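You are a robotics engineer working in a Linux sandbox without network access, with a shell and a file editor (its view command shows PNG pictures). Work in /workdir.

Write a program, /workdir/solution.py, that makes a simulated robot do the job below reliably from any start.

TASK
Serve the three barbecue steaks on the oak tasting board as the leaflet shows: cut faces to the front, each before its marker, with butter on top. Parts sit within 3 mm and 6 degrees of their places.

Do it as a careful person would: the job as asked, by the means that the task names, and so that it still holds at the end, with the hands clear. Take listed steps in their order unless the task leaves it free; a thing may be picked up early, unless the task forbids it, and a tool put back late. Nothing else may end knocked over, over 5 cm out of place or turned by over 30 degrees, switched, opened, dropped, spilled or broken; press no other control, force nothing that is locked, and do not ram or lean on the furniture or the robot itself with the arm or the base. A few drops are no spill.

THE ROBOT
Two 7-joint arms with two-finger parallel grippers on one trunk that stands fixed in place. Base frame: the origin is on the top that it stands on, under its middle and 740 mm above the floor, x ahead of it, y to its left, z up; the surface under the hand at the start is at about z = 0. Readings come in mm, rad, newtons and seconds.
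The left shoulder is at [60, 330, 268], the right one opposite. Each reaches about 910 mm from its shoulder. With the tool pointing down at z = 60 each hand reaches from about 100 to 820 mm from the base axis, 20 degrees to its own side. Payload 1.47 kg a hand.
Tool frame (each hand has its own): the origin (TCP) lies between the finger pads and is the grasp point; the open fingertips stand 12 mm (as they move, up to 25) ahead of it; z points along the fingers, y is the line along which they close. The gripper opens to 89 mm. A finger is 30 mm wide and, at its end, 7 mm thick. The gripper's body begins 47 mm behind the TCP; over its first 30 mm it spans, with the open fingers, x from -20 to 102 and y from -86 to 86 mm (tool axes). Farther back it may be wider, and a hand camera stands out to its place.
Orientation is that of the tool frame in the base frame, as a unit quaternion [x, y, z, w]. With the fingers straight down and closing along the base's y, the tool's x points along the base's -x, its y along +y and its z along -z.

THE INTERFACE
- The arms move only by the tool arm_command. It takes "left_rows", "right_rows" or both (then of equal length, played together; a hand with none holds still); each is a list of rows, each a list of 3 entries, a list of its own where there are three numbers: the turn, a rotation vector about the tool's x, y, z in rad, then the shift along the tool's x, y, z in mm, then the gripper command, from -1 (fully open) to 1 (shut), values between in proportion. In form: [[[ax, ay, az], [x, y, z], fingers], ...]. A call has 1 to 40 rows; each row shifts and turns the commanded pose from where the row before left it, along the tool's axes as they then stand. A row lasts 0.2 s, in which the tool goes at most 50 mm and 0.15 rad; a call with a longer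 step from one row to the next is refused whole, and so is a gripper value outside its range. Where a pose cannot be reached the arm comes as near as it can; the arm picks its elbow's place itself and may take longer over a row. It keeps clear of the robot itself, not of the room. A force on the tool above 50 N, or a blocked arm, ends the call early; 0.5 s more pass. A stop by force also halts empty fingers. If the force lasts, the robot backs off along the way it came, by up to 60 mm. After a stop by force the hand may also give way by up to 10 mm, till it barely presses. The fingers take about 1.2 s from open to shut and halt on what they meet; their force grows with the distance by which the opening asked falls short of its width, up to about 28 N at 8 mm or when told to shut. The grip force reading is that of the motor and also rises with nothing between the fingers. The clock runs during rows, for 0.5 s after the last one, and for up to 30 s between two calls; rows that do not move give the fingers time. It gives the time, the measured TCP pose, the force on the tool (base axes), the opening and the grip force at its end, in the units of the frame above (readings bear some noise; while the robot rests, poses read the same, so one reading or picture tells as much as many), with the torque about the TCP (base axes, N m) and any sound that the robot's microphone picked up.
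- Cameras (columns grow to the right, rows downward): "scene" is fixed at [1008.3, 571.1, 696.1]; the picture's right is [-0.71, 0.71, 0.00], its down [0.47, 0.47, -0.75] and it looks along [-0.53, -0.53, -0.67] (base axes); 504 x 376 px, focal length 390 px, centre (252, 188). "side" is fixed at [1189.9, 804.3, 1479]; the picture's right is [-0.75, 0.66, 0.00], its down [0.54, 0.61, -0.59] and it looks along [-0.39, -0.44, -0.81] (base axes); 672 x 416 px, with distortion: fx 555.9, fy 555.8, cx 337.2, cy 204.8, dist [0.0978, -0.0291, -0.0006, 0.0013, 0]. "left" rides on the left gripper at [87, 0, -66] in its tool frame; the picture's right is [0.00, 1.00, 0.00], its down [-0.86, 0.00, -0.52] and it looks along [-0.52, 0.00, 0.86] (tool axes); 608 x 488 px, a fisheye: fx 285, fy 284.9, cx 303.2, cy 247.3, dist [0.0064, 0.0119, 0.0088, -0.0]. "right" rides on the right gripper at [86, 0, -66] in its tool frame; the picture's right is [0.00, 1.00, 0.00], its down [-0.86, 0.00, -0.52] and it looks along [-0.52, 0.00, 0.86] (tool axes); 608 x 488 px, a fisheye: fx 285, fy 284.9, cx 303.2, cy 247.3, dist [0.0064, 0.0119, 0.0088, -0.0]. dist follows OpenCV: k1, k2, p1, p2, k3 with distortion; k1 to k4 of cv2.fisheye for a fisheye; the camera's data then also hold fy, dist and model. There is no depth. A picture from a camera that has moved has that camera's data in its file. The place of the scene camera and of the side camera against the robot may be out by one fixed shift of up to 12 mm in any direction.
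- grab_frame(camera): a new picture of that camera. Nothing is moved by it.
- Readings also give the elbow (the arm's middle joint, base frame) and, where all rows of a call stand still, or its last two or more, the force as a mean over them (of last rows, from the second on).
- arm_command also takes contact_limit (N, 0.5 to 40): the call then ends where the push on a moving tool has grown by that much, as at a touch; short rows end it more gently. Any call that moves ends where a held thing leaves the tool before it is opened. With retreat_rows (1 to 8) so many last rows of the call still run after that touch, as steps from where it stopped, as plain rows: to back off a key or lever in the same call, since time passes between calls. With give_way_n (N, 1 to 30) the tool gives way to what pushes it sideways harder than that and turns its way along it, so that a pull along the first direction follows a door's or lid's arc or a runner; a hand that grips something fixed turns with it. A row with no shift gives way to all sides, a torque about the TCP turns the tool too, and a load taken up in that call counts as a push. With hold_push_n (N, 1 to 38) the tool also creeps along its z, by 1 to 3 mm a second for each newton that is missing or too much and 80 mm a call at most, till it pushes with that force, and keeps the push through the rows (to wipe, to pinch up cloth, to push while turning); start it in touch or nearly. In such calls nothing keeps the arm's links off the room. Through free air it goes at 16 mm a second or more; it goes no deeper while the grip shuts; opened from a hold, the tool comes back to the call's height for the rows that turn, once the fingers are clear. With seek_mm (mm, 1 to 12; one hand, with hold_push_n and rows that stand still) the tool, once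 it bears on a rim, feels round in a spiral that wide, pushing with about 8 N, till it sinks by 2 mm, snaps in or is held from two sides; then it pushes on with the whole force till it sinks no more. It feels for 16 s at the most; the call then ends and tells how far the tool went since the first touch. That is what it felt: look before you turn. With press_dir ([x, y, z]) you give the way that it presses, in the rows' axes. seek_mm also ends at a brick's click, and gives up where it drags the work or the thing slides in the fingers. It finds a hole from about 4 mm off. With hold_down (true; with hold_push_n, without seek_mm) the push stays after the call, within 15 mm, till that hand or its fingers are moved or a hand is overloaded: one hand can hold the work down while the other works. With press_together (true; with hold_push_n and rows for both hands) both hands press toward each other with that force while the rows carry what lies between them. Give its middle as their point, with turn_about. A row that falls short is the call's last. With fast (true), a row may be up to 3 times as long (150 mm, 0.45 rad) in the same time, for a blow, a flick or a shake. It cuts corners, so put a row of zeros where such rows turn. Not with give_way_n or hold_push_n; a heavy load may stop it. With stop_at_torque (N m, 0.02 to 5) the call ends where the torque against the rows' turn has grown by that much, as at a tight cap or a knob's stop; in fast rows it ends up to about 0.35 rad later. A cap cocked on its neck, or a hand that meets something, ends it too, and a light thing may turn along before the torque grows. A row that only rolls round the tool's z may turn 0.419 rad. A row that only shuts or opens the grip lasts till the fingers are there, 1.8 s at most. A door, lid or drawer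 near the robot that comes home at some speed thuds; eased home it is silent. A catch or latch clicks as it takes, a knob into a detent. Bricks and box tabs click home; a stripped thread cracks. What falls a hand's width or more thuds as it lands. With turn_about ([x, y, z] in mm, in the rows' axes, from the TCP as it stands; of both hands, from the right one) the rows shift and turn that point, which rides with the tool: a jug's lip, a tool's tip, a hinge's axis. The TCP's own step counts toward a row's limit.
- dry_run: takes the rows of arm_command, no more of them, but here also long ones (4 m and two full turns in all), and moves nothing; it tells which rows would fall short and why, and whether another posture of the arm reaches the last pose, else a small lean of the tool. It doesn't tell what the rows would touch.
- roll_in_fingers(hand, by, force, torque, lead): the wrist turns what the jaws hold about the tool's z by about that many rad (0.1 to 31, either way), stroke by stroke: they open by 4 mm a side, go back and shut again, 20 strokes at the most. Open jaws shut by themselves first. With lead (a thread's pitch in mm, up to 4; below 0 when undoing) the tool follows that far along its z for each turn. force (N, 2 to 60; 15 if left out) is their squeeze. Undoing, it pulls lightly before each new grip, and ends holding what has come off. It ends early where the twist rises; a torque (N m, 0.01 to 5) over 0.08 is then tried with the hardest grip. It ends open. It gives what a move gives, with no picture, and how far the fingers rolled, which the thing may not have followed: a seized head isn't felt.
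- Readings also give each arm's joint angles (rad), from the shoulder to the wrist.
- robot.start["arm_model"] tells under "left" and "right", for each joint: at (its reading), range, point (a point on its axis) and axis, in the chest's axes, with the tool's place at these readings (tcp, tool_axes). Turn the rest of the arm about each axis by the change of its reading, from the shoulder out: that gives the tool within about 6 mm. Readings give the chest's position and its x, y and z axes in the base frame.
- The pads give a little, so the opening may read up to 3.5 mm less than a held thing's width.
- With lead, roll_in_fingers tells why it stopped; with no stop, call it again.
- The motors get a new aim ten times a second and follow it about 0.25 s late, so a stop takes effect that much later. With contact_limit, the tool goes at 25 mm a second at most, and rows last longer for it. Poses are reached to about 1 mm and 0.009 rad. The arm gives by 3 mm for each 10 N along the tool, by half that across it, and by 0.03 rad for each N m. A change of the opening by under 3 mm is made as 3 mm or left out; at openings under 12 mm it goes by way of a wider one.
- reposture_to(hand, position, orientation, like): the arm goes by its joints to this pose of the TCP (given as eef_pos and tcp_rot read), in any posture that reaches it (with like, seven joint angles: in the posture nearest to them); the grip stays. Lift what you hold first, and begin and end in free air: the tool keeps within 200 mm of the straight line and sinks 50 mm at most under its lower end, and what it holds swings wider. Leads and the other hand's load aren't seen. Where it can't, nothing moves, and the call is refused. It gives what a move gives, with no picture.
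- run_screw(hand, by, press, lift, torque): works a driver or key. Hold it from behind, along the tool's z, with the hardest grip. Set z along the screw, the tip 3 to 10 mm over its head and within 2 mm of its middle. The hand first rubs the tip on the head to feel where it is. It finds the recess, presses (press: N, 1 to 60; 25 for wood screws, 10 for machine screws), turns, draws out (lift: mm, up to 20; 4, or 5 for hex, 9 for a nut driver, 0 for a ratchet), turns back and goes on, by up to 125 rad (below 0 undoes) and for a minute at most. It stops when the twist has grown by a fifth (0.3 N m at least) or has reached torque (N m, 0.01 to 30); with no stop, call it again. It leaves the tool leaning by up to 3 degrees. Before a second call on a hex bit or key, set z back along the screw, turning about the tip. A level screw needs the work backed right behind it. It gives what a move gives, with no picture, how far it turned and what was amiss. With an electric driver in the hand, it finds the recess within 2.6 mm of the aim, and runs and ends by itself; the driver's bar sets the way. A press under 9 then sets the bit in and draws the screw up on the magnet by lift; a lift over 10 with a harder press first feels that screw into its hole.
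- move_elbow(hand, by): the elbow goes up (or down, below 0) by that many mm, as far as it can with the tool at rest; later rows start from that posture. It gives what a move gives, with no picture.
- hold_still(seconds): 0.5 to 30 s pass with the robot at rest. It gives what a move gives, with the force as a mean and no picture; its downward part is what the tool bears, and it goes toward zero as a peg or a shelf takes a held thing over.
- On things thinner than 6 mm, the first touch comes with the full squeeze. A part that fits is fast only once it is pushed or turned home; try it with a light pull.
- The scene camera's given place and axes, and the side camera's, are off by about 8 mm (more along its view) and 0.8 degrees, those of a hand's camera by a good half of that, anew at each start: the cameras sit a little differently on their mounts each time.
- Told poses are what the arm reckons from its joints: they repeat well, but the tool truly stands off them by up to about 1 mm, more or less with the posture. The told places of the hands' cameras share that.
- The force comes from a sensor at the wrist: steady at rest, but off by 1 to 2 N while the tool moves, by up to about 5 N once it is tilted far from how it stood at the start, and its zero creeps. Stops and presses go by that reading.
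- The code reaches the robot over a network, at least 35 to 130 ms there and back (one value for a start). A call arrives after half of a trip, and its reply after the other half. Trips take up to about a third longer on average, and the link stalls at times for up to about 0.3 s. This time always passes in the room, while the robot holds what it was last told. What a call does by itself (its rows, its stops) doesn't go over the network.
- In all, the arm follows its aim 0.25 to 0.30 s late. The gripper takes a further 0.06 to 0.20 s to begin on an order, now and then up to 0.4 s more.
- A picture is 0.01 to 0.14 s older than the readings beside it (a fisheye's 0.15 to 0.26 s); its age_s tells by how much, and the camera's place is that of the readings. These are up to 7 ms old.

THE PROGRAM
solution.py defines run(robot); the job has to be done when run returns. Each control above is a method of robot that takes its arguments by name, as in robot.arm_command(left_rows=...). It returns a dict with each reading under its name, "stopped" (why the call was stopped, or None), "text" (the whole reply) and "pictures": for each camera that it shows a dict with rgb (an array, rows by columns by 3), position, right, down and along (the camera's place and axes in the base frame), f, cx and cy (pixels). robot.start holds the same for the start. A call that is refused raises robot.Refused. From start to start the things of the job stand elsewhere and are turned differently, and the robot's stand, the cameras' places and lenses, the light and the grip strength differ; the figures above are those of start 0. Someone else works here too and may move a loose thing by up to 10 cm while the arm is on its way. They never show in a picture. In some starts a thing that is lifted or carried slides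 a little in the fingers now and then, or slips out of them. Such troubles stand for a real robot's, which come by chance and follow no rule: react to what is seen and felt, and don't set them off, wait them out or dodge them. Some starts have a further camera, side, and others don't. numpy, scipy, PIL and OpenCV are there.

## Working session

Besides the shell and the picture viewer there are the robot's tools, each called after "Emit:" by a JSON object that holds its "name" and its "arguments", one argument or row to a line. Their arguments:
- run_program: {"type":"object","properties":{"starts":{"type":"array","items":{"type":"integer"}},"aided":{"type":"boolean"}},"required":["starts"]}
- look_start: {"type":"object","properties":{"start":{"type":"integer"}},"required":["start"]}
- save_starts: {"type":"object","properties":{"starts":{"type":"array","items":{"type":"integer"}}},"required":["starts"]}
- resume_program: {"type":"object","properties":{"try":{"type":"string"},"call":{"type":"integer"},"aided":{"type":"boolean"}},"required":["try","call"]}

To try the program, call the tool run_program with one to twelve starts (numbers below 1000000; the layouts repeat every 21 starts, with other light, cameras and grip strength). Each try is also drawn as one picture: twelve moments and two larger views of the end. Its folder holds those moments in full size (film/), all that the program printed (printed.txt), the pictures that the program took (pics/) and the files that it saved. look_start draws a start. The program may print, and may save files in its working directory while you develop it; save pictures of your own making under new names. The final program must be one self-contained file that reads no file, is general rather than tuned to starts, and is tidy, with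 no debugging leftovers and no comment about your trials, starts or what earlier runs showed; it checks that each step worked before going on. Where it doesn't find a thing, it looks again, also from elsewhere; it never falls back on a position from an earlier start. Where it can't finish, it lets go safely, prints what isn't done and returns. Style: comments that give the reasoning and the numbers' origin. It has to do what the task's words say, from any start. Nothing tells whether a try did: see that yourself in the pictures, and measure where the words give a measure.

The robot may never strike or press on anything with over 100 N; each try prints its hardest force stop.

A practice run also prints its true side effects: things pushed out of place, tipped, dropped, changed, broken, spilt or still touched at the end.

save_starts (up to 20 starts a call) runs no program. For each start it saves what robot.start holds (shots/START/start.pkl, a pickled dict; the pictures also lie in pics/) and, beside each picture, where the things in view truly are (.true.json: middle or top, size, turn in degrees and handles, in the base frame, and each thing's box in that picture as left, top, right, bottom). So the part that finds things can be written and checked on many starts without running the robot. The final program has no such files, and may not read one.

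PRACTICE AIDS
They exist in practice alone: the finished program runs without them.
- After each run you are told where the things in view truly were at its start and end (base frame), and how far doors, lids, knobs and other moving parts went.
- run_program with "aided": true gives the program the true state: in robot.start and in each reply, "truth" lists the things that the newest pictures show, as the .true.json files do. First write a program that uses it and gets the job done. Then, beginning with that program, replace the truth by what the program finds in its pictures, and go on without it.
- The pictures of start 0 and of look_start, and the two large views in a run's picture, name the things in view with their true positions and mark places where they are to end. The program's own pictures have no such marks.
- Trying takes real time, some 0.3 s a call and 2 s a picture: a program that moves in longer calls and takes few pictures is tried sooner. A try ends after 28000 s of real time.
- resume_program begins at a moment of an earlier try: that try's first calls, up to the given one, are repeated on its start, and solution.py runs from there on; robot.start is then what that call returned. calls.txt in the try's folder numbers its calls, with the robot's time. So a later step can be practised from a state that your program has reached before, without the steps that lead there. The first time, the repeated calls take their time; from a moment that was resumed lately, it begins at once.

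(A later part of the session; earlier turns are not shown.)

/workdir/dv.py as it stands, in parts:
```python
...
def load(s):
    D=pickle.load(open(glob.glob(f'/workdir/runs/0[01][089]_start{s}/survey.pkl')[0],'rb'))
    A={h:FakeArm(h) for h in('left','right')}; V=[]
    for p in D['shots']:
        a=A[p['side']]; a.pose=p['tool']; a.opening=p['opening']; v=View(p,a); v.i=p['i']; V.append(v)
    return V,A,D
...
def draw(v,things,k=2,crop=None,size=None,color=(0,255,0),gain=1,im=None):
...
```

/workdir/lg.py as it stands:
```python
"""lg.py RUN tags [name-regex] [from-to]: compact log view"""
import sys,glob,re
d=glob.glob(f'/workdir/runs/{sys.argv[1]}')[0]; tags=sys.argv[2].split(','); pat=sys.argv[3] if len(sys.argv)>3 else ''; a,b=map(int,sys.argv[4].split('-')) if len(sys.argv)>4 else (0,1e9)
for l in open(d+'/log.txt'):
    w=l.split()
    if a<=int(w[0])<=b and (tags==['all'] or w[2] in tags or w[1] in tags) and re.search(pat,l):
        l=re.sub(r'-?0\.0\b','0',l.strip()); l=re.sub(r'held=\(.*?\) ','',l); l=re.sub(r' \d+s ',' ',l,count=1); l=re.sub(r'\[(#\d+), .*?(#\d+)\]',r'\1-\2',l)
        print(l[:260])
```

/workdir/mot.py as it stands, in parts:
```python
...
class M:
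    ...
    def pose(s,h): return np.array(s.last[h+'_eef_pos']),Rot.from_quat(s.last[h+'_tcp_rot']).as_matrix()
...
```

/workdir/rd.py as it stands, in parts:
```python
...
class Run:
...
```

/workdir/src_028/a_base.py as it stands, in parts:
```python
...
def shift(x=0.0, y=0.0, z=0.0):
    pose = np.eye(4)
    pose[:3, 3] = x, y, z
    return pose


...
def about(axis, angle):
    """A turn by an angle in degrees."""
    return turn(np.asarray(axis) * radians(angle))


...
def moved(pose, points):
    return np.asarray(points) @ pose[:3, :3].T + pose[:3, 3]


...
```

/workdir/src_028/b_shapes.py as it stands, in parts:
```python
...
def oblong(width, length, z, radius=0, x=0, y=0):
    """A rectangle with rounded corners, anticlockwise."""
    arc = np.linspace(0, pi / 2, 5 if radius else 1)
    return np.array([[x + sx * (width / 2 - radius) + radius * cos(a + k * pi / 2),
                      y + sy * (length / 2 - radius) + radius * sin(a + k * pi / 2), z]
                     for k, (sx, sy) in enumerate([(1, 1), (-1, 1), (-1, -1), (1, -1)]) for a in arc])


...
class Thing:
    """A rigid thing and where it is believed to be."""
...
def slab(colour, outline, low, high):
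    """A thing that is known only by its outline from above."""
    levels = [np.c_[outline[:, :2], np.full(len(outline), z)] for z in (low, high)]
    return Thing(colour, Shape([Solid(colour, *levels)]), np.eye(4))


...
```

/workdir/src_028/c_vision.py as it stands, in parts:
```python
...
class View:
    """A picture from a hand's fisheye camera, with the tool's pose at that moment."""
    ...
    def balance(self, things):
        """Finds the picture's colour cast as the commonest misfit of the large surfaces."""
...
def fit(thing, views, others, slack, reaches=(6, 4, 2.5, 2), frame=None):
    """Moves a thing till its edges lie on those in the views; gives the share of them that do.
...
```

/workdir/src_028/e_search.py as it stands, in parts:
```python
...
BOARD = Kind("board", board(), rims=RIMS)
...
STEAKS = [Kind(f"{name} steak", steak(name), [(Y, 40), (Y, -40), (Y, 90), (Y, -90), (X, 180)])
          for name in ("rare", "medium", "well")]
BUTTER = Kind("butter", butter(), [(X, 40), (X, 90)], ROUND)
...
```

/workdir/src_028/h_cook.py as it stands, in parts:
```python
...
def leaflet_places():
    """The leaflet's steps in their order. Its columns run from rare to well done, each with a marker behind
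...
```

```bash
cd /workdir && python build.py final && cmp solution.py v/solution_028.txt && echo restored; export OMP_NUM_THREADS=1 OPENBLAS_NUM_THREADS=1; cat rd.py tall.py; sed -n 1,240p src/c_vision.py
```

```text
2031 lines
restored
import pickle,numpy as np,glob
np.set_printoptions(precision=2,suppress=True,linewidth=220)
def many(p):
    o=[]
    with open(p,'rb') as f:
        while True:
            try:o.append(pickle.load(f))
            except EOFError: return o
exec(open('/workdir/dv.py').read())
class Rob:
    def __init__(s,start): s.start=start
class Run:
    def __init__(s,d):
        s.d=d=glob.glob(f'/workdir/runs/{d}*')[0]; s.start=pickle.load(open(d+'/start.pkl','rb')); s.C=many(d+'/calls.pkl'); s.P=many(d+'/views.pkl'); s.E=many(d+'/events.pkl')
        s.arms={h:Arm(Rob(s.start),h) for h in('left','right')}
        for h in s.arms: s.arms[h].mount=s.E[-1]['state']['mounts'][h]
    def things(s,state): return [Thing(n,KINDS[n] if c is None else Shape([Solid(n,c)]),p) for n,p,c in state['things']]
    def view(s,i,bal=True):
        p=dict(s.P[i]); p['rgb']=cv2.imdecode(p['png'],1); a=s.arms[p['side']]; a.pose=p['tool']; a.opening=p['opening']; v=View(p,a); v.T=s.things(p['state']); v.call=p['call']
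        if bal: v.balance(v.T)
        return v
TN={'dish':'cast iron dish','well steak':'well done steak','butter':'herb butter round','well marker':'well done marker','barbecue dip':'barbecue sauce dip','chili dip':'chili flakes dip'}
def true_of(truth,name,centre):
    c=[x for x in truth if x['name']==TN.get(name,name)]
    return min(c,key=lambda x:norm(centre-x['centre'])) if c else None
"""free fits of bottle, mill and brush in the last four pictures of a run, in the board's frame"""
from rd import *
import json,types
from PIL import Image
ends={l.split()[0]:eval(l.split()[1]) for l in open('/workdir/ends.txt')}
for s in sys.argv[1:]:
    d=glob.glob(f'/workdir/runs/*_start{s}')[-1]; fs=sorted(glob.glob(d+'/pics/*.json'),key=lambda f:int(f.split('/')[-1].split('_')[0]))[-4:]; b=ends[s]
    B=Thing('board',BOARD,shift(b[0],b[1],0)@about(Z,b[3])); P=[Thing(p.kind.name,p.kind,B.pose@p.pose) for p in leaflet_places()]; T=[slab('table',oblong(1400,1400,0),-30,0),B]+P; V=[]
    for f in fs:
        j=json.load(open(f)); j['rgb']=np.array(Image.open(f[:-4]+'png').convert('RGB')); e=shift(*j['position']); e[:3,:3]=Rotation.from_matrix(np.array([j['right'],j['down'],j['along']]).T).as_matrix()
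        a=types.SimpleNamespace(pose=e@inv(MOUNT),load=None,opening=89,mount=MOUNT); v=View(j,a); v.balance(T)
        for _ in range(3):
            best=(0,None)
            for x,y in itertools.product((0,-8,8),repeat=2) if _==0 else [(0,0)]:
                g=Thing('board',BOARD,shift(x,y)@B.pose); sh=fit(g,[v],[t for t in T if t is not B],(8,8,6,1,1,1),(12,9,6,4,3,2,2) if _==0 else (3,2,2)); best=max(best,(sh,g.pose),key=lambda q:q[0])
            v.tool=B.pose@inv(best[1])@v.tool; v.hand.pose=v.tool
        if best[0]>.5: V.append(v)
    o=[]
    for t in P[15:]:
        g=Thing(t.name,t.shape,t.pose); sh=fit(g,V,[x for x in T if x is not t],(5,5,5,8,8,8),(6,4,3,2,2)); o.append(f'{t.name} {t.shape.off(g.pose,t.pose)[0]:.1f} mm {t.shape.off(g.pose,t.pose)[1]:.1f} deg ({sh:.2f})')
    print(s,len(V),'views:',' | '.join(o),flush=True)


# ---------------------------------------------------------------- pictures

COARSE = 3  # pictures are searched at a third of their resolution


class View:
    """A picture from a hand's fisheye camera, with the tool's pose at that moment."""

    def __init__(self, picture, arm):
        self.rgb = np.asarray(picture["rgb"], np.uint8)
        self.size = np.array(self.rgb.shape[1::-1])
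        self.focal = np.array([picture["f"], picture.get("fy", picture["f"])])
        self.centre = np.array([picture["cx"], picture["cy"]])
        self.dist = picture["dist"]
        self.arm, self.tool, self.loaded = arm, arm.pose, bool(arm.load)
        self.hand = Thing("hand", hand_shape(round(arm.opening), seen=True), arm.pose)
        self.coarse = cv2.blur(self.rgb, (COARSE, COARSE))[1::COARSE, 1::COARSE]

    @property
    def eye(self):
        return self.tool @ self.arm.mount

    def bend(self, angle):
        square, (k1, k2, k3, k4) = angle * angle, self.dist
        return 1 + square * (k1 + square * (k2 + square * (k3 + square * k4)))

    def pixels(self, local):
        off_axis = np.hypot(local[..., 0], local[..., 1]) + 1e-9
        angle = np.arctan2(off_axis, local[..., 2])
        return local[..., :2] * (angle * self.bend(angle) / off_axis)[..., None] * self.focal + self.centre

    def project(self, points):
        return self.pixels(moved(inv(self.eye), points))

    def inside(self, pixels):
        """Which pixels lie within the lens's circle and above the gripper's body, which fills the lowest rows."""
        framed = ((pixels > 5) & (pixels < self.size - [6, 68])).all(-1)
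        return framed & (norm(pixels - self.centre, axis=-1) < 1.05 * self.focal[0])

    def cell(self, pixels):
        """The index of the coarse cell for each pixel."""
        column, row = np.moveaxis((np.clip(pixels, 0, self.size - 3) + 0.5).astype(int) // COARSE, -1, 0)
        return row * self.coarse.shape[1] + column

    def balance(self, things):
        """Finds the picture's colour cast as the commonest misfit of the large surfaces."""
        points = np.mgrid[150:710:12, -700:700:12, 0:1].reshape(3, -1).T
        points = points[self.inside(self.project(points))]
        _, _, colours = first_hits(self.eye[:3, 3], points, [self.hand] + things)
        large = np.isin(colours, [COLOUR[name] for name in ("table", "oak", "pine", "tray")])
        misfit = tone(self.coarse.reshape(-1, 3)[self.cell(self.project(points[large]))]) - TYPICAL[colours[large]]
        scaled = misfit / [0.3, 0.04, 0.04]
        near = np.exp(-0.5 * cdist(scaled[::8], scaled, "sqeuclidean"))
        # The table is grey and everything else here is warmer, so bluer misfits get the benefit of doubt.
        best = (near.sum(1) * np.exp(3 * (misfit[::8, 2] - misfit[::8, 1]))).argmax()
        self.cast = near[best] @ misfit / near[best].sum()
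        self.codes = self.encode(self.coarse).ravel()

    def encode(self, rgb):
        """Cells of balanced tone. Red is the first channel to overflow, which must not turn white into cyan."""
        tones = tone(rgb) - self.cast
        full = rgb[..., 0] > 248
        tones[full] = np.clip(tones[full], [-9, 0, -9], [9, 9, 0])
        return tone_cell(tones)

    def expect(self, things):
        """Sets, for each coarse cell, how far off the known things are and how well they explain it."""
        pixels = np.stack(np.meshgrid(*[np.arange(1, n, COARSE) for n in self.size]), -1).reshape(-1, 2)
        bent = norm((pixels - self.centre) / self.focal, axis=1) + 1e-9
        angle = bent / self.bend(bent / self.bend(bent))
        local = np.c_[(pixels - self.centre) / self.focal * (np.sin(angle) / bent)[:, None], np.cos(angle)]
        self.depth, _, colours = first_hits(self.eye[:3, 3], moved(self.eye, local), [self.hand] + things)
        # The leaflet shows pictures of the very things that are looked for, and the cloth has their red.
        self.depth[~self.inside(pixels) | np.isin(colours, [COLOUR["paper"], COLOUR["cloth"]])] = 0
        self.background = np.logaddexp(LIKELY[colours, self.codes], LIKELY[COLOUR["unknown"], self.codes] - 1)


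def first_hits(eye, points, things):
    """For the ray through each point: how far it goes, and the thing (by index) and colour that it meets."""
    rays = unit(points - eye)
    nearest, who, colour = np.full(len(rays), np.inf), np.full(len(rays), -1), np.full(len(rays), COLOUR["floor"])

    def passing(centre, radius, among):
        along = rays[among] @ (centre - eye)
        return among[(norm(centre - eye) ** 2 - along ** 2 < radius ** 2) & (along > -radius)]

    for index, thing in enumerate(things):
        near = passing(thing.centre, thing.shape.radius, np.arange(len(rays)))
        for solid in thing.shape.solids if len(near) else ():
            close = passing(moved(thing.pose, solid.middle), solid.radius, near)
            if len(close):
                distance = solid.entry((eye - thing.pose[:3, 3]) @ thing.pose[:3, :3], rays[close] @ thing.pose[:3, :3])
                first = distance < nearest[close]
                nearest[close[first]], who[close[first]], colour[close[first]] = distance[first], index, solid.colour
    return nearest, who, colour


def paint(shape, poses, views):
    """For each pose: how much better than the background the shape explains its pixels, and their number."""
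    merit, area = np.zeros((2, len(poses)))
    for view in views:
        local = inv(view.eye) @ poses
        turns = local[:, :3, :3].transpose(0, 2, 1)
        points = shape.skin @ turns + local[:, None, :3, 3]
        facing = -np.sum(points * (shape.normals @ turns), axis=2)
        pose, point = np.nonzero(facing > 0)
        distance, cells = norm(points[pose, point], axis=1), view.cell(view.pixels(points[pose, point]))
        visible = distance < view.depth[cells] + 8
        size = facing[pose, point] / distance ** 3 * visible * (shape.spacing * view.focal[0]) ** 2
        odds = np.clip(LIKELY[shape.colours[point], view.codes[cells]] - view.background[cells], -3, 3)
        merit += np.bincount(pose, size * odds, len(poses))
        area += np.bincount(pose, size, len(poses))
    return merit, area


class Edges:
    """Points about 3 pixels apart on the edges that a thing should show in a view."""

    def __init__(self, thing, view, others):
        self.view, eye, shape = view, view.eye[:3, 3], thing.shape
        local_eye = moved(inv(thing.pose), eye)
        if shape.rims:
            # Of a board, only the edges of its top face: those at its foot are blurred by shadows.
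            loops = [oblong(*np.ptp(shape.corners, axis=0)[:2], BOARD_TOP)] + [rim[::-1] for rim in shape.rims]
            lines = np.vstack([np.stack([loop, np.roll(loop, -1, 0)], 1) for loop in loops])
            pieces = [(lines, np.cross(lines[:, 1] - lines[:, 0], Z), True)]
        else:
            pieces = [(*solid.creases(local_eye, thing.pose[2, :3]), True) for solid in shape.bulk]
            for solid in shape.bulk:
                lines = solid.outline(local_eye)
                pieces.append((lines, lines[:, 0] - solid.middle, False))
        lines, outward = (np.vstack([piece[k] for piece in pieces]) for k in (0, 1))
        crease = np.repeat([piece[2] for piece in pieces], [len(piece[0]) for piece in pieces])
        across = np.cross(lines[:, 1] - lines[:, 0], lines[:, 0] - local_eye)
        lengths = norm(across, axis=1) / norm(lines.mean(1) - local_eye, axis=1) ** 2 * view.focal[0]
        ends = np.cumsum(np.r_[0, lengths])
        stations = np.arange(1.5, ends[-1], max(3, ends[-1] / 500))
        line = np.searchsorted(ends, stations) - 1
        share = ((stations - ends[line]) / lengths[line])[:, None]
        points = moved(thing.pose, lines[line, 0] * (1 - share) + lines[line, 1] * share)
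        normals = unit(across * np.sign((across * outward).sum(1))[:, None])[line] @ thing.pose[:3, :3].T
        pixels = view.project(points)
        steps = view.project(points + normals) - pixels
        scale = norm(steps, axis=1)  # pixels for each mm
        scene = [thing, view.hand] + [other for other in others if other is not thing]
        margin = normals * (1.5 / scale)[:, None]
        depth, who, colour = first_hits(eye, np.vstack([points - margin, points + margin]), scene)
        (owner, behind), (inner, outer) = np.split(who, 2), np.split(colour, 2)
        foremost = np.minimum(*np.split(depth, 2)) > norm(points - eye, axis=1) - 6 - 8 / scale
        keep = view.inside(pixels) & (owner == 0) & (behind != 1) & foremost & ((inner != outer) | crease[line])
        self.points, self.normals, self.pixels, self.scale = points[keep], normals[keep], pixels[keep], scale[keep]
        self.directions, self.inner, self.outer = unit(steps[keep]), inner[keep], outer[keep]
        self.hidden = np.sum(view.inside(pixels) & (owner > 1))
        self.shaded = view.loaded and not shape.rims

    def search(self, reach):
        """Looks across each edge for the picture's own; sets where it is (mm outward) and how clear."""
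        offsets = np.arange(-reach - 4, reach + 4.1, 0.5)
        along = self.directions[:, None, ::-1] * [1, -1]
        line = self.pixels[:, None] + offsets[:, None] * self.directions[:, None]
        profile = np.mean([cv2.remap(self.view.rgb, np.float32(line + side * along), None, cv2.INTER_CUBIC)
                           for side in (-1, 0, 1)], axis=0)
        slope = gaussian_filter1d(profile, 1.2, axis=1, order=1) * 2
        # A wall is darker than the top beside it, unless that is in the hand's shadow; any other edge has the
        # thing's colour on its inner side.
        crease = (self.inner == self.outer)[:, None]
        strength = np.where(crease & (not self.shaded), -slope.sum(2) / 1.73, norm(slope, axis=2))
        codes = self.view.encode(profile)
        own = np.tanh((LIKELY[self.inner[:, None], codes] - LIKELY[self.outer[:, None], codes]) / 3)
        own = gaussian_filter1d(own, 1.5, axis=1)
        fitting = np.where(crease, 1, np.clip(0.4 + np.roll(own, 5, 1) - np.roll(own, -5, 1), 0.05, 1))
        peak = (strength >= np.roll(strength, 1, 1)) & (strength > np.roll(strength, -1, 1)) & (abs(offsets) <= reach)
        merit = peak * np.sqrt(np.maximum(strength, 0)) * fitting * np.exp(-0.5 * (offsets / reach) ** 2)
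        best, rows = merit[:, 1:-1].argmax(1) + 1, np.arange(len(merit))
        a, b, c = (strength[rows, best + k] for k in (-1, 0, 1))
        self.found = (offsets[best] + 0.25 * np.clip((a - c) / np.minimum(a - 2 * b + c, -1e-6), -2, 2)) / self.scale
        self.weight = np.clip((b * peak[rows, best] - 3) / 10, 0, 1) * fitting[rows, best]


def fit(thing, views, others, slack, reaches=(6, 4, 2.5, 2), frame=None):
    """Moves a thing till its edges lie on those in the views; gives the share of them that do.

    slack is how far its pose may be out, along (mm) and about (degrees) the axes of frame.
    """
    frame = shift(*thing.centre) if frame is None else frame
    start, change = thing.pose, np.zeros(6)
    stiffness = np.diag(1 / np.r_[slack[:3], np.radians(slack[3:])] ** 2)
    share = 0
    for reach in reaches:
        edges = [Edges(thing, view, others) for view in views]
        hidden, edges = sum(e.hidden for e in edges), [e for e in edges if len(e.points)]
        if not edges:
            return 0
        for e in edges:
            e.search(reach)
        points, normals, scale, found, weight = (np.concatenate([getattr(e, name) for e in edges])
                                                 for name in ("points", "normals", "scale", "found", "weight"))
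        normals = normals @ frame[:3, :3]
        arms = moved(inv(frame), points) - change[:3]
        slopes = np.c_[normals, np.cross(arms, normals)] * scale[:, None]
        step = np.zeros(6)
        for width in (reach, reach / 2, reach / 4, reach / 4):
            miss = found * scale - slopes @ step
            trust = weight / (1 + (miss / width) ** 2)
            step = np.linalg.solve(slopes.T * trust @ slopes + stiffness,
                                   slopes.T * trust @ (found * scale) - stiffness @ change)
        change = np.r_[change[:3] + step[:3], turn_of(turn(step[3:]) @ turn(change[3:]))]
        thing.pose = frame @ shift(*change[:3]) @ turn(change[3:]) @ inv(frame) @ start
        share = np.sum(weight * np.exp(-miss ** 2)) / (len(miss) + hidden / 3 + 10)  # a glimpse proves little
    return share


def calibrate(arm, views, board, others):
    """Finds how a hand's camera sits from views of the board at several turns of the wrist."""
    seen = []
    for view in views:
        # Till now the camera's own error shifts the board by 10 mm and more, and it may be taken the wrong way round.
        for angle, x, y in itertools.product((0, 180), (0, -15, 15), (0, -15, 15)):
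            guess = Thing(board.name, board.shape, shift(x, y) @ board.pose @ about(Z, angle))
            if fit(guess, [view], others, (8, 8, 6, 1, 1, 1), (12, 9, 6, 4, 3, 2, 2)) > 0.65:
                seen.append((view.tool, inv(view.eye) @ guess.pose))
                board.pose = board.pose @ about(Z, angle)
                break
    if len(seen) < 3:
        return False

    def misses(x):
        mount, pose = MOUNT @ shift(*x[:3]) @ turn(x[3:6]), board.pose @ shift(*x[6:9]) @ turn(x[9:])
        errors = [inv(pose) @ tool @ mount @ relative for tool, relative in seen]
        # The joints place the tool within 0.4 mm; the board lies flat on the top, which is at z = 0.
        return np.concatenate([np.r_[e[:3, 3] / [0.4, 0.4, 0.4], turn_of(e) / 0.004] for e in errors]
                              + [[pose[2, 3] / 0.5], pose[2, :2] / 0.004, x[:3] / 10, x[3:6] / 0.02])

    result = least_squares(misses, np.zeros(12), x_scale="jac")
    x = result.x
    arm.mount = MOUNT @ shift(*x[:3]) @ turn(x[3:6])
    board.pose = board.pose @ shift(*x[6:9]) @ turn(x[9:])
    return abs(result.fun).max() < 6
```

```bash
cd /workdir && python lg.py 030_start320 route,trouble,find,slid,grip,sight,examine "rare steak|trouble" 0-520 | cut -c1-230 | head -50; grep -n "def refit" -A32 src/e_search.py; grep -n "def off" -B2 -A14 src/e_search.py
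```

```text
65 find found=[leaflet@([294.3 -58.2 1.7][-0.3 0 93.9]), pine tray@([539.7 -419.4 0.3][0.1 0 90.7]), white tray@([530.2 220 0.4][0 0 89.9]), dish@([520.2 -340 9.2][0 0 90.7]), dish@([521.4 -420.1 9.1][0 0 90.8]), dish@([559.0 -544
166 route thing=rare steak@([550.7 220 9.2][0 0 89.3]) cost=5.03 arm=left tool=([550.7 220 48.2][-180 1.1 0]) to=([530 435.0 38.9][173.9 46.6 0]) width=44 direct=False
173 examine thing=rare steak@([549.9 220.5 9.2][0 0 89.5]) marks=[1.12, 1.12] odds=[2.24, 1.54] change=[0.88, 0.19] at=([309.6 -18.4 9.1][0.1 -0.1 -1.5]) views=#31-#32 names=[1.82, 1.01, 0.96]
173 route thing=rare steak@([549.9 220.5 9.2][0 0 89.5]) cost=5.03 arm=left tool=([549.9 220.5 48.2][-180 0.8 0]) to=([530 435.0 38.9][173.9 46.6 0]) width=44 direct=False
180 grip thing=rare steak@([549.9 220.5 9.2][0 0 89.5]) miss=[-0.2 -0.3 -0.6] opening=43.20 squeeze=6.00 force=[-0.1 -0.4 0.4]
182 trouble text=the left arm stopped in row 6 (left hand): the held thing left the tool; the commanded pose is now the measured one opening=40.40 thing=rare steak@([529.6 349.1 51.1][-0.2 0 108.2])
185 trouble text=the rare steak slipped out of the fingers
197 find found=[rare steak@([551.7 210.6 37.4][-137.6 116.0 0])] lost=[] views=#33-#36
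210 route thing=rare steak@([551.7 210.6 37.4][-137.6 116.0 0]) cost=20.31 arm=left tool=([553.0 202.5 39.5][-120.4 101.5 32.3]) to=([530 451.2 29.9][90.7 -90.7 52.4]) width=73 direct=False
221 examine thing=rare steak@([552.0 212.0 37.4][-137.1 116.6 0]) marks=[0.71, 0.71] odds=[1.96, 0.65] change=[1.46, 0.48] at=([301.2 -20.2 37.8][-13.1 179.5 0.4]) views=#41-#42 names=[1.14, 1.14, 1.14]
221 route thing=rare steak@([552.0 212.0 37.4][-137.1 116.6 0]) cost=20.31 arm=left tool=([553.3 203.9 39.5][-119.9 102.0 32.1]) to=([530 451.2 29.9][90.7 -90.7 52.4]) width=73 direct=False
232 grip thing=rare steak@([552.0 212.0 37.4][-137.1 116.6 0]) miss=[-0.2 -0.3 -0.4] opening=71.60 squeeze=3.90 force=[-0.7 -0.8 1.2]
240 sight thing=rare steak@([529.4 464.4 42.4][69.3 -69.3 69.4]) marks=[0.37, 0.37] slid=[0 0 -0.9] sideways=True views=[#43]
258 examine thing=rare steak@([530.3 449.2 21.8][70.6 -68.4 70.6]) marks=[0.84, 0.83] odds=[1.02, 1.78] change=[0.77, 1.78] at=([538.8 -2.2 22.4][0.9 -90.1 0.5]) views=#44-#45 names=[1.36, 1.36, 1.36]
258 trouble text=there is no way to move the rare steak
384 route thing=rare steak@([530.3 449.2 21.8][70.6 -68.4 70.6]) cost=8.28 arm=left tool=([530.5 441.8 27.2][-99.0 -102.2 -41.0]) to=([488.4 185.0 29.8][-179.8 0 7.9]) width=73 direct=False
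391 examine thing=rare steak@([530.7 448.7 21.8][69.9 -68.9 69.9]) marks=[0.85, 0.84] odds=[1.26, 1.11] change=[0.61, 1.00] at=([538.2 -4.1 22.0][-0.2 -90.1 -0.3]) views=#63-#64 names=[1.18, 1.19, 1.19]
391 route thing=rare steak@([530.7 448.7 21.8][69.9 -68.9 69.9]) cost=8.28 arm=left tool=([530.8 441.3 27.2][-100.1 -101.4 -41.4]) to=([488.4 185.0 29.8][-179.8 0 7.9]) width=73 direct=False
402 grip thing=rare steak@([530.7 448.7 21.8][69.9 -68.9 69.9]) miss=[0.5 0 0.4] opening=71.20 squeeze=4.30 force=[-0.9 -0.3 1.3]
406 sight thing=rare steak@([473.0 185.5 53.4][0 -40.1 -0.3]) marks=[0.56, 0.56] slid=[0 0 -0.3] sideways=True views=[#65]
421 examine thing=rare steak@([494.0 184.2 9.3][0 0 0.6]) marks=[0.19, 0.92] odds=[0.94, 2.37] change=[16.22, 40.01] at=([274.5 37.5 9.1][0.1 0 -90.4]) views=#66-#67 names=[1.50, 1.29, 1.19]
421 route thing=rare steak@([494.0 184.2 9.3][0 0 0.6]) cost=1.02 arm=right tool=([494.0 184.2 48.2][128.0 -126.6 0]) to=([526.8 -211.7 59.7][179.9 1.7 0.1]) width=44 direct=True
434 examine thing=rare steak@([494.7 184.4 9.3][0 0 -0.6]) marks=[1.18, 1.18] odds=[2.45, 2.36] change=[0.72, 1.19] at=([274.7 36.8 9.1][0.1 0 -91.6]) views=#68-#69 names=[2.41, 1.67, 1.61]
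434 route thing=rare steak@([494.7 184.4 9.3][0 0 -0.6]) cost=-0.47 arm=right tool=([494.7 184.4 48.2][126.7 -127.9 0]) to=([526.8 -211.7 59.7][179.9 1.7 0.1]) width=44 direct=True
440 grip thing=rare steak@([494.7 184.4 9.3][0 0 -0.6]) miss=[0.2 -0.2 0.2] opening=43.20 squeeze=5.80 force=[0.7 0.3 1.0]
442 trouble text=the right arm stopped in row 1 (right hand): the held thing left the tool; the commanded pose is now the measured one opening=40.80 thing=rare steak@([495.2 184.6 29.5][0 0 -0.2])
445 trouble text=the rare steak slipped out of the fingers
463 find found=[rare steak@([494.8 184.6 9.2][0 0 -0.6])] lost=[] views=#70-#73
476 route thing=rare steak@([494.8 184.6 9.2][0 0 -0.6]) cost=3.03 arm=left tool=([494.8 185.2 50.8][118.6 -119.9 15.6]) to=([525.6 -211.5 61.4][-178.3 -1.4 -23.7]) width=44 direct=True
483 examine thing=rare steak@([495.0 184.9 9.3][0 0 -0.3]) marks=[1.12, 1.12] odds=[2.48, 2.58] change=[0.33, 0.33] at=([274.9 37.1 9.7][0.2 0.1 -91.2]) views=#78-#79 names=[2.55, 1.82, 1.80]
483 route thing=rare steak@([495.0 184.9 9.3][0 0 -0.3]) cost=1.53 arm=left tool=([495.0 185.5 50.8][118.9 -119.6 15.7]) to=([525.6 -211.5 61.4][-178.3 -1.4 -23.7]) width=44 direct=True
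489 grip thing=rare steak@([495.0 184.9 9.3][0 0 -0.3]) miss=[0.1 -0.4 -0.3] opening=43.20 squeeze=5.60 force=[-0.4 0.2 1.0]
493 sight thing=rare steak@([511.0 -212.4 45.9][0.1 -0.3 90.6]) marks=[0.40, 0.40] slid=[0 0 0.3] sideways=False views=[#80]
508 examine thing=rare steak@([526.0 -212.2 20.6][0 0 89.9]) marks=[0.83] odds=[0.99, 1.79] change=[0.65, 1.11] at=([-122.3 12.6 20][0 -0.1 -1.1]) views=#81-#82 names=[1.33, 1.23, 1.19]
211:def refit(thing, views, things, seats=(), reaches=(8, 5, 3, 2)):
212-    """Fits a part anew and gives the share of its edges that were found.
213-
214-    A free fit is unsure of height and tilt, so the part is taken to rest flat on a level top, or in one of the
215-    seats (each a pose, and whether a pocket holds it there), wherever that explains the views about as well.
216-    """
217-    others, before = [other for other in things if other is not thing], thing.pose
218-    kind, share = thing.shape, fit(thing, views, others, (3, 3, 2, 6, 6, 4), reaches)
219-    up = max((same[:3, :3] @ attitude[2, :3] for same in kind.equivalents(thing.pose) for attitude in kind.attitudes),
220-             key=lambda direction: direction[2])
221-    flat = shift(*thing.centre) @ turn(swing(up, Z)) @ shift(*-thing.centre) @ thing.pose
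222-    corners = moved(flat, (kind.corners - kind.middle) * 1.05 + kind.middle)
223-    foot = moved(flat, kind.corners)[:, 2].min()
224-    levels = ground(np.vstack([thing.centre, corners[corners[:, 2] < foot + 2]]), others)
225-
226-    def resting(pose, pocket):
227-        guess = Thing(kind.name, kind, pose)
228-        if pocket:
229-            return fit(guess, views, others, (0.5, 0.5, 0.5, 1, 1, 0.6), (2.5, 2)), guess.pose
230-        return fit(guess, views, others, (3, 3, 0.05, 0.01, 0.01, 4), reaches[1:]), guess.pose
231-
232-    rests = [(0.75 * share, thing.pose)]
233-    if up[2] > cos(radians(12)) and levels.max() - 1 < levels[0] < 12 and abs(foot - levels[0]) < 6:
234-        rests.append(resting(shift(z=levels[0] - foot) @ flat, False))
235-    for seat, pocket in seats:
236-        if np.all(np.less(kind.off(thing.pose, seat), (7, 12))):
237-            rests.append(resting(seat if pocket else shift(z=seat[2, 3] - flat[2, 3]) @ flat, pocket))
238-        elif kind.off(before, seat)[0] < 3:
239-            rests.append(resting(seat if pocket else before, pocket))
240-    agreed, thing.pose = max(rests, key=lambda rest: rest[0])
241-    return max(agreed, share)
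242-
243-
22-        return np.array([pose @ about(Z, 360 * k / count) for k in range(count)])
23-
24:    def off(self, pose, goal):
25-        """How far, in mm at its middle and in degrees, a thing of this kind is from a goal."""
26-        distance = norm(moved(pose, self.middle) - moved(goal, self.middle))
27-        if self.fold == ROUND:
28-            return distance, lean(inv(goal) @ pose)
29-        return distance, min(gap(pose, same)[1] for same in self.equivalents(goal))
30-
31-
32-ROUND = 0  # as a fold: the same at every turn
33-BOARD = Kind("board", board(), rims=RIMS)
34-LEAFLET = Kind("leaflet", leaflet())
35-TRAYS = [Kind("pine tray", pine_tray()), Kind("white tray", white_tray())]
36-DISH = Kind("dish", dish(), [], 2)
37-STEAKS = [Kind(f"{name} steak", steak(name), [(Y, 40), (Y, -40), (Y, 90), (Y, -90), (X, 180)])
38-          for name in ("rare", "medium", "well")]
```

```bash
cd /workdir && export OMP_NUM_THREADS=1 OPENBLAS_NUM_THREADS=1; cat > t61.py <<'EOF'
from rd import *
import json,types
from PIL import Image
R=Run('030_start316'); M={h:R.arms[h].mount for h in R.arms}
told={}
for h in M:
    p=[q for q in R.P if q['side']==h][0]; e=shift(*p['position']); e[:3,:3]=Rotation.from_matrix(np.array([p['right'],p['down'],p['along']]).T).as_matrix(); told[h]=inv(p['tool'])@e
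d='runs/029_start316'; fs=sorted(glob.glob(d+'/pics/*_left.json')+glob.glob(d+'/pics/*_right.json'),key=lambda f:int(f.split('/')[-1].split('_')[0]))
def getview(f,opening=54):
    j=json.load(open(f)); j['rgb']=np.array(Image.open(f[:-4]+'png').convert('RGB')); e=shift(*j['position']); e[:3,:3]=Rotation.from_matrix(np.array([j['right'],j['down'],j['along']]).T).as_matrix(); h=f.split('_')[-1][:-5]
    a=types.SimpleNamespace(pose=e@inv(told[h]),load=None,opening=opening,mount=M[h]); return View(j,a)
if __name__=='__main__':
  B0=shift(514,38,0)@about(Z,-14); PL=leaflet_places()
  for f in fs:
    n=int(f.split('/')[-1].split('_')[0]); v=getview(f); L=moved(inv(B0),v.tool[:3,3])
    if n<300 or abs(L[0])>260 or abs(L[1])>200: continue
    B=Thing('board',BOARD,B0); P=[Thing(p.kind.name,p.kind,B0@p.pose) for p in PL[:6]]; T=[slab('table',oblong(1400,1400,0),-30,0),B]+P; v.balance(T)
    sh=fit(B,[v],[t for t in T if t is not B],(3,3,.7,.2,.2,.6),(10,6,4,3,2))
    for t,p in zip(P,PL): t.pose=B.pose@p.pose
    g=P[5]; s2=fit(g,[v],[t for t in T if t is not g],(3,3,.05,.01,.01,4),(6,4,3,2))
    print(n,f.split('_')[-1][0],'tool',L.round(),'board',f'{sh:.2f}',B.pose[:2,3].round(1),f'{degrees(atan2(B.pose[1,0],B.pose[0,0])):.1f}','steak',f'{s2:.2f}',((inv(B.pose)@g.pose)[:2,3]-[38,12]).round(1))
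EOF
python t61.py
```

```text
318 l tool [-134.   23.   91.] board 0.72 [515.4  37.7] -14.5 steak 0.00 [ 0. -0.]
327 l tool [-120.   19.  116.] board 0.74 [515.6  38.3] -14.5 steak 0.23 [-0.3  0.4]
330 l tool [-191.  -50.  167.] board 0.74 [515.6  37.8] -14.5 steak 0.00 [0. 0.]
357 l tool [-46.  18.  91.] board 0.69 [515.5  38.6] -14.5 steak 0.39 [-0.7  0. ]
370 l tool [-31.  15. 114.] board 0.74 [515.7  38.5] -14.5 steak 0.49 [-0.2  0.2]
373 l tool [-101.  -53.  165.] board 0.74 [515.6  38.5] -14.5 steak 0.36 [-0.1  2. ]
392 l tool [17. 12. 98.] board 0.79 [515.9  39.1] -14.4 steak 0.43 [0.2 0.2]
404 l tool [ 31.  16. 118.] board 0.80 [515.9  39.3] -14.4 steak 0.50 [-0.  -3.6]
407 l tool [  5. -79. 168.] board 0.79 [516.1  39.1] -14.4 steak 0.57 [ 0.4 -3.4]
410 l tool [-30. -55. 166.] board 0.77 [516.1  38.6] -14.4 steak 0.42 [ 0.9 -3.3]
414 l tool [ 41.  14. 115.] board 0.77 [515.8  38.7] -14.5 steak 0.43 [ 0.3 -3.5]
428 l tool [25. 22. 92.] board 0.74 [515.5  38.6] -14.5 steak 0.44 [ 0.5 -3.6]
441 l tool [ 40.  19. 117.] board 0.77 [515.7  38.9] -14.5 steak 0.38 [ 0.5 -3.5]
444 l tool [-31. -50. 167.] board 0.78 [515.9  38.6] -14.4 steak 0.44 [ 1.1 -3.3]
467 r tool [-135.   88.  108.] board 0.66 [514.6  37. ] -14.4 steak 0.00 [0. 0.]
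479 r tool [-121.   86.  110.] board 0.64 [514.4  36.7] -14.5 steak 0.00 [ 0. -0.]
482 r tool [-171.    1.  159.] board 0.69 [514.7  36.7] -14.4 steak 0.00 [0. 0.]
504 r tool [-56.  85. 109.] board 0.63 [514.5  36.9] -14.4 steak 0.58 [ 1.1 -3.9]
513 r tool [-41.  85. 109.] board 0.59 [514.7  36.8] -14.5 steak 0.48 [ 0.6 -3.4]
516 r tool [-91.   0. 159.] board 0.66 [514.8  36.6] -14.5 steak 0.46 [ 1.2 -3.2]
524 r tool [-41.  85. 109.] board 0.59 [514.5  36.7] -14.4 steak 0.50 [ 0.7 -3.4]
527 r tool [-92.   0. 159.] board 0.64 [514.6  36.7] -14.5 steak 0.36 [ 0.6 -3.2]
541 r tool [-41.  86. 109.] board 0.59 [514.6  36.8] -14.4 steak 0.47 [ 0.7 -3.5]
544 r tool [-91.   1. 159.] board 0.68 [514.7  36.6] -14.5 steak 0.39 [ 0.6 -3.3]
555 r tool [-41.  85. 109.] board 0.60 [514.5  36.9] -14.4 steak 0.50 [ 0.7 -3.5]
558 r tool [-92.   0. 159.] board 0.66 [514.6  36.6] -14.5 steak 0.39 [ 1.  -3.2]
580 r tool [ 24.  86. 109.] board 0.65 [514.6  37.3] -14.5 steak 0.45 [ 0.7 -3.5]
589 r tool [ 40.  85. 109.] board 0.65 [514.7  37.1] -14.5 steak 0.41 [ 0.8 -3.4]
592 r tool [-12.   0. 159.] board 0.66 [514.6  36.8] -14.4 steak 0.63 [ 0.2 -3.6]
610 r tool [-128.  -86.   77.] board 0.66 [515.9  36.9] -14.6 steak 0.00 [0. 0.]
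625 r tool [-118.  -79.   87.] board 0.55 [516.5  34.1] -13.8 steak 0.00 [0. 0.]
628 r tool [ -65. -163.  137.] board 0.66 [516.4  34.5] -13.5 steak 0.00 [0. 0.]
642 r tool [-47. -90.  78.] board 0.55 [516.3  34.1] -13.8 steak 0.10 [ 0.9 -0.8]
651 r tool [-39. -77.  88.] board 0.48 [516.4  33.9] -13.7 steak 0.24 [ 0.2 -1.1]
654 r tool [  11. -163.  138.] board 0.62 [516.   34.3] -13.5 steak 0.25 [-0.3 -0.7]
676 r tool [ 34. -90.  78.] board 0.57 [516.3  34.2] -13.7 steak 0.40 [-1.2 -1.5]
689 r tool [ 41. -78.  89.] board 0.54 [516.6  34.4] -13.8 steak 0.29 [-0.7 -3.6]
692 r tool [  90. -164.  138.] board 0.59 [515.7  34.1] -13.6 steak 0.35 [ 0.3 -3.4]
702 l tool [-226.  176.  173.] board 0.64 [514.9  34. ] -13.8 steak 0.00 [-0.  0.]
719 l tool [110.  70. 150.] board 0.49 [515.8  36.3] -13.8 steak 0.00 [ 0.4 -0.1]
729 l tool [126.  72. 181.] board 0.59 [515.9  36.6] -13.9 steak 0.21 [ 1.3 -3.1]
732 l tool [ 76. -14. 231.] board 0.58 [516.4  36.7] -13.9 steak 0.43 [-0.7 -3.1]
735 l tool [-146.  153.  200.] board 0.57 [515.7  35.6] -13.9 steak 0.26 [ 0.5 -3.3]
756 l tool [119.  12. 143.] board 0.47 [515.8  35.9] -13.8 steak 0.18 [ 1.3 -1.9]
769 l tool [126.  -1. 152.] board 0.48 [515.3  35.9] -13.8 steak 0.36 [ 0.9 -3.1]
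772 l tool [ 28.  -0. 201.] board 0.54 [515.9  35.5] -13.6 steak 0.51 [ 0.  -3.1]
780 r tool [ 55. -66. 197.] board 0.50 [517.   34.5] -13.7 steak 0.45 [ 0.2 -3.3]
786 r tool [127.   1. 147.] board 0.41 [516.5  34.3] -13.8 steak 0.40 [-1.6 -5.5]
801 l tool [147.  46. 204.] board 0.52 [514.7  35.7] -13.8 steak 0.54 [ 0.4 -3.2]
804 l tool [ 77.  78. 190.] board 0.48 [515.5  35.4] -13.8 steak 0.37 [ 0.1 -3.4]
810 l tool [ 84.  44. 229.] board 0.59 [516.1  37. ] -13.9 steak 0.31 [-0.1 -3.9]
815 l tool [130. -18. 204.] board 0.52 [515.2  37.4] -13.8 steak 0.57 [ 0.4 -4. ]
818 l tool [ 30.  15. 239.] board 0.60 [514.7  35.5] -13.8 steak 0.40 [ 1.1 -3. ]
821 l tool [-44.  74. 220.] board 0.56 [515.9  34.8] -13.7 steak 0.48 [ 0.8 -3.5]
824 l tool [ 36.  13. 264.] board 0.59 [516.1  36.9] -13.9 steak 0.29 [ 0.3 -3.7]
827 l tool [ 11. -37. 240.] board 0.61 [515.4  36.8] -13.8 steak 0.49 [ 0.7 -3.1]
836 l tool [115. -16. 148.] board 0.50 [515.4  35.9] -13.7 steak 0.59 [ 0.2 -3.2]
841 l tool [144.  -5. 175.] board 0.51 [516.5  36.2] -13.9 steak 0.33 [ 0.8 -3.5]
847 l tool [123.  18. 148.] board 0.47 [515.2  37.1] -13.8 steak 0.39 [-1.1 -4.8]
850 l tool [-133.   -5.  119.] board 0.64 [515.1  34.8] -13.8 steak 0.05 [ 2.  -3.3]
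853 l tool [-102.    3.  119.] board 0.53 [516.2  34.8] -13.8 steak 0.48 [ 0.3 -3.4]
856 l tool [-119.   29.  119.] board 0.58 [515.5  36. ] -13.8 steak 0.41 [ 0.4 -2.9]
863 l tool [ 29.  -6. 119.] board 0.57 [515.2  35.7] -13.8 steak 0.37 [ 0.5 -0.3]
866 l tool [ 58.   5. 127.] board 0.48 [516.4  35.7] -13.9 steak 0.39 [ 0.3 -3.3]
873 l tool [ 39.  28. 131.] board 0.48 [515.5  36.9] -13.8 steak 0.43 [ 1.1 -3.7]
877 l tool [-29. -53. 167.] board 0.52 [516.6  36.2] -13.6 steak 0.42 [ 1.  -3.3]
880 l tool [ 41.  16. 116.] board 0.46 [516.4  35.8] -13.8 steak 0.39 [ 0.4 -3.5]
890 l tool [-22. 197.  50.] board 0.55 [515.3  35.7] -14.0 steak 0.00 [-0.  0.]
905 l tool [-34. 106. 128.] board 0.56 [515.8  35.9] -14.0 steak 0.48 [ 0.4 -3.5]
908 l tool [-130.   69.  124.] board 0.49 [514.7  34.7] -13.7 steak 0.49 [-0.3 -3.2]
911 l tool [-101.   81.  124.] board 0.48 [516.   34.9] -14.0 steak 0.00 [0. 0.]
914 l tool [-123.  104.  123.] board 0.55 [515.3  36.3] -13.8 steak 0.43 [-0.6 -2. ]
917 l tool [-169.   -5.  161.] board 0.54 [516.1  34.8] -13.8 steak 0.00 [-0. -0.]
921 l tool [-119.   80.  112.] board 0.48 [516.1  34.7] -14.0 steak 0.00 [0. 0.]
928 l tool [-140.   83.  110.] board 0.55 [515.8  35.1] -14.0 steak 0.00 [-0.  0.]
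936 l tool [-126.   83.  109.] board 0.47 [516.2  34.8] -14.0 steak 0.00 [0. 0.]
939 l tool [-175.   -1.  160.] board 0.52 [516.3  34.8] -13.8 steak 0.00 [-0.  0.]
959 l tool [112. -66. 176.] board 0.41 [516.2  36.5] -13.8 steak 0.24 [ 0.2 -2.6]
972 l tool [127. -68. 168.] board 0.46 [516.6  36.7] -13.8 steak 0.07 [-0.9 -1.3]
975 l tool [  56. -137.  218.] board 0.52 [516.5  36.8] -13.9 steak 0.42 [-1.9  0. ]
978 l tool [ 30.  19. 240.] board 0.57 [514.9  35.4] -13.8 steak 0.43 [ 1. -3.]
981 l tool [-45.  78. 220.] board 0.56 [515.8  34.8] -13.8 steak 0.54 [ 0.6 -3.5]
984 l tool [ 35.  16. 264.] board 0.57 [516.   36.5] -13.8 steak 0.40 [ 0.6 -3.8]
987 l tool [ 10. -34. 241.] board 0.60 [515.2  36.6] -13.8 steak 0.49 [ 0.7 -3.6]
990 l tool [ 29.  17. 241.] board 0.60 [514.7  35.5] -13.8 steak 0.45 [ 1.  -2.9]
993 l tool [-46.  77. 220.] board 0.56 [516.   35.1] -13.8 steak 0.52 [ 0.6 -3.5]
996 l tool [ 35.  15. 265.] board 0.59 [515.9  36.8] -13.9 steak 0.39 [ 0.6 -3.7]
999 l tool [ 12. -35. 241.] board 0.62 [515.4  36.6] -13.8 steak 0.50 [ 0.6 -3.5]
1003 l tool [ 30.  18. 240.] board 0.58 [514.7  35.5] -13.8 steak 0.45 [ 1.1 -2.9]
1006 l tool [-45.  76. 220.] board 0.57 [515.8  34.9] -13.8 steak 0.51 [ 0.7 -3.4]
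1009 l tool [ 35.  15. 264.] board 0.58 [516.1  36.9] -13.9 steak 0.37 [ 0.5 -3.9]
1012 l tool [ 11. -35. 240.] board 0.60 [515.5  36.6] -13.8 steak 0.52 [ 0.8 -3.3]
1015 l tool [ 29.  18. 240.] board 0.58 [514.7  35.5] -13.8 steak 0.40 [ 1.8 -3. ]
1018 l tool [-45.  77. 220.] board 0.57 [515.7  35. ] -13.8 steak 0.53 [ 0.7 -3.5]
1021 l tool [ 34.  15. 265.] board 0.57 [516.   36.6] -13.8 steak 0.37 [ 0.5 -3.8]
1024 l tool [ 11. -35. 240.] board 0.62 [515.2  37. ] -13.8 steak 0.49 [ 0.8 -3.6]
```

```bash
cd /workdir && export OMP_NUM_THREADS=1 OPENBLAS_NUM_THREADS=1; sed -i 's/if n<300 or/if not int(sys.argv[1])<=n<=int(sys.argv[2]) or/' t61.py; python t61.py 170 320; ls runs/029_start316/pics/*.png | sed 's/.*\///' | sort -n | awk -F_ '$1>255 && $1<450' | tr '\n' ' '
```

```text
173 r tool [41. -3. 68.] board 0.67 [515.9  37.2] -14.4 steak 0.01 [ 0.3 -0.1]
186 r tool [40. 11. 86.] board 0.73 [515.9  37.2] -14.4 steak 0.05 [1.5 3.2]
189 r tool [124. -40. 136.] board 0.78 [515.7  37.5] -14.4 steak 0.27 [0.2 3.2]
200 l tool [-62. 189. 142.] board 0.84 [514.8  38.7] -14.5 steak 0.16 [-1.8  7.4]
211 l tool [-120.   26.   88.] board 0.69 [514.6  37.7] -14.5 steak 0.12 [-4.6 -1.6]
224 l tool [-121.   13.  100.] board 0.81 [514.9  37.6] -14.5 steak 0.14 [-7.5 -1.7]
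227 l tool [-206.   64.  149.] board 0.81 [514.6  36.9] -14.6 steak 0.42 [-9.3 -1.2]
247 l tool [-39.  27.  87.] board 0.73 [515.1  37.8] -14.5 steak 0.34 [-3.6 -1.4]
260 l tool [-41.  13.  99.] board 0.86 [514.8  38.3] -14.5 steak 0.34 [-2.7 -2.2]
263 l tool [-126.   63.  149.] board 0.75 [514.6  37.5] -14.5 steak 0.21 [-6.1 -3. ]
267 l tool [-40. 111. 137.] board 0.81 [515.1  38.5] -14.6 steak 0.14 [ 0.1 -2.3]
284 l tool [39. 26. 88.] board 0.74 [515.  38.] -14.5 steak 0.08 [ 2.1 -1.7]
292 l tool [ 38.  12. 101.] board 0.86 [514.9  38.2] -14.5 steak 0.34 [-0.3 -1.1]
295 l tool [-45.  63. 151.] board 0.79 [514.7  38. ] -14.5 steak 0.52 [0.  0.2]
299 l tool [ 49. 161. 127.] board 0.78 [515.2  39.1] -14.6 steak 0.46 [-0.  0.]
318 l tool [-134.   23.   91.] board 0.72 [515.4  37.7] -14.5 steak 0.00 [ 0. -0.]
260_left.png 263_left.png 267_left.png 273_left.png 284_left.png 292_left.png 295_left.png 299_left.png 302_left.png 318_left.png 327_left.png 330_left.png 334_left.png 340_left.png 343_left.png 346_left.png 357_left.png 370_left.png 373_left.png 376_left.png 381_left.png 392_left.png 404_left.png 407_left.png 410_left.png 414_left.png 428_left.png 441_left.png 444_left.png 448_right.png 
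```

```bash
cd /workdir && export OMP_NUM_THREADS=1 OPENBLAS_NUM_THREADS=1; sed -n 360,405p runs/029_start316/calls.txt | tr '\n' ';' | cut -c1-1800; cat > t62.py <<'EOF'
from t61 import *
B0=shift(515.8,39,0)@about(Z,-14.45); ims=[]
for n in (376,381,392,404,407,410,414,441):
    v=getview(f'{d}/pics/{n}_left.json'); L=inv(B0)@v.tool; print(n,L[:3,3].round(1),'z',L[:3,2].round(2),'y',L[:3,1].round(2))
    if n in (376,381): ims.append(cv2.resize(v.rgb[60:420,120:480],(400,400))); continue
    g=Thing('s',STEAKS[2],B0@shift(38,12,20)); b=Thing('b',BUTTER,B0@shift(38,17,48.5)); 
    c=Thing('c',STEAKS[2],B0@shift(38,12,45 if n==392 else 25))
    ims.append(draw(v,[g,b] if n!=392 else [g],k=4,crop=c,size=400,gain=1.4))
cv2.imwrite('v/a316.png',np.vstack([np.hstack(ims[:4]),np.hstack(ims[4:])])[...,::-1])
EOF
python t62.py
```

```text
360 545.9 s arm_command;361 547.9 s arm_command;362 549.0 s hold_still;363 549.0 s grab_frame;364 550.9 s arm_command;365 551.9 s hold_still;366 552.0 s grab_frame;367 555.1 s arm_command;368 556.1 s hold_still;369 556.2 s grab_frame;370 557.9 s arm_command;371 558.9 s hold_still;372 558.9 s grab_frame;373 561.3 s arm_command;374 562.1 s arm_command;375 562.9 s arm_command;376 563.8 s arm_command;377 564.6 s arm_command;378 566.8 s arm_command;379 567.6 s arm_command;380 568.4 s arm_command;381 569.2 s arm_command;382 570.8 s arm_command;383 572.4 s arm_command;384 574.3 s arm_command;385 575.3 s hold_still;386 575.4 s grab_frame;387 577.1 s arm_command;388 578.3 s arm_command;389 579.1 s arm_command;390 579.9 s arm_command;391 580.7 s arm_command;392 581.5 s arm_command;393 582.9 s arm_command;394 584.4 s arm_command;395 586.0 s arm_command;396 588.1 s arm_command;397 589.1 s hold_still;398 589.2 s grab_frame;399 590.8 s arm_command;400 591.9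 s hold_still;401 592.1 s grab_frame;402 596.4 s arm_command;403 600.3 s arm_command;404 601.3 s hold_still;405 601.4 s grab_frame;
376 [-48.9 386.7 125.4] z [-0.01 -0.   -1.  ] y [ 1.    0.03 -0.01]
381 [ 33.1 439.1  76.2] z [ 0.17 -0.15 -0.97] y [0.99 0.05 0.16]
392 [15.5 11.2 98.2] z [ 0.48  0.13 -0.87] y [ 0.26 -0.97  0.  ]
404 [ 29.5  15.1 118.4] z [ 0.48  0.13 -0.87] y [ 0.26 -0.97  0.  ]
407 [  3.8 -80.3 168. ] z [-0. -0. -1.] y [ 0.26 -0.96  0.  ]
410 [-31.5 -56.5 166.1] z [ 0.  0. -1.] y [-0.26 -0.97 -0.  ]
414 [ 39.8  12.7 115.4] z [ 0.  0. -1.] y [-0.26 -0.97 -0.  ]
441 [ 38.5  17.6 117.1] z [-0. -0. -1.] y [-0.26 -0.97  0.  ]
```

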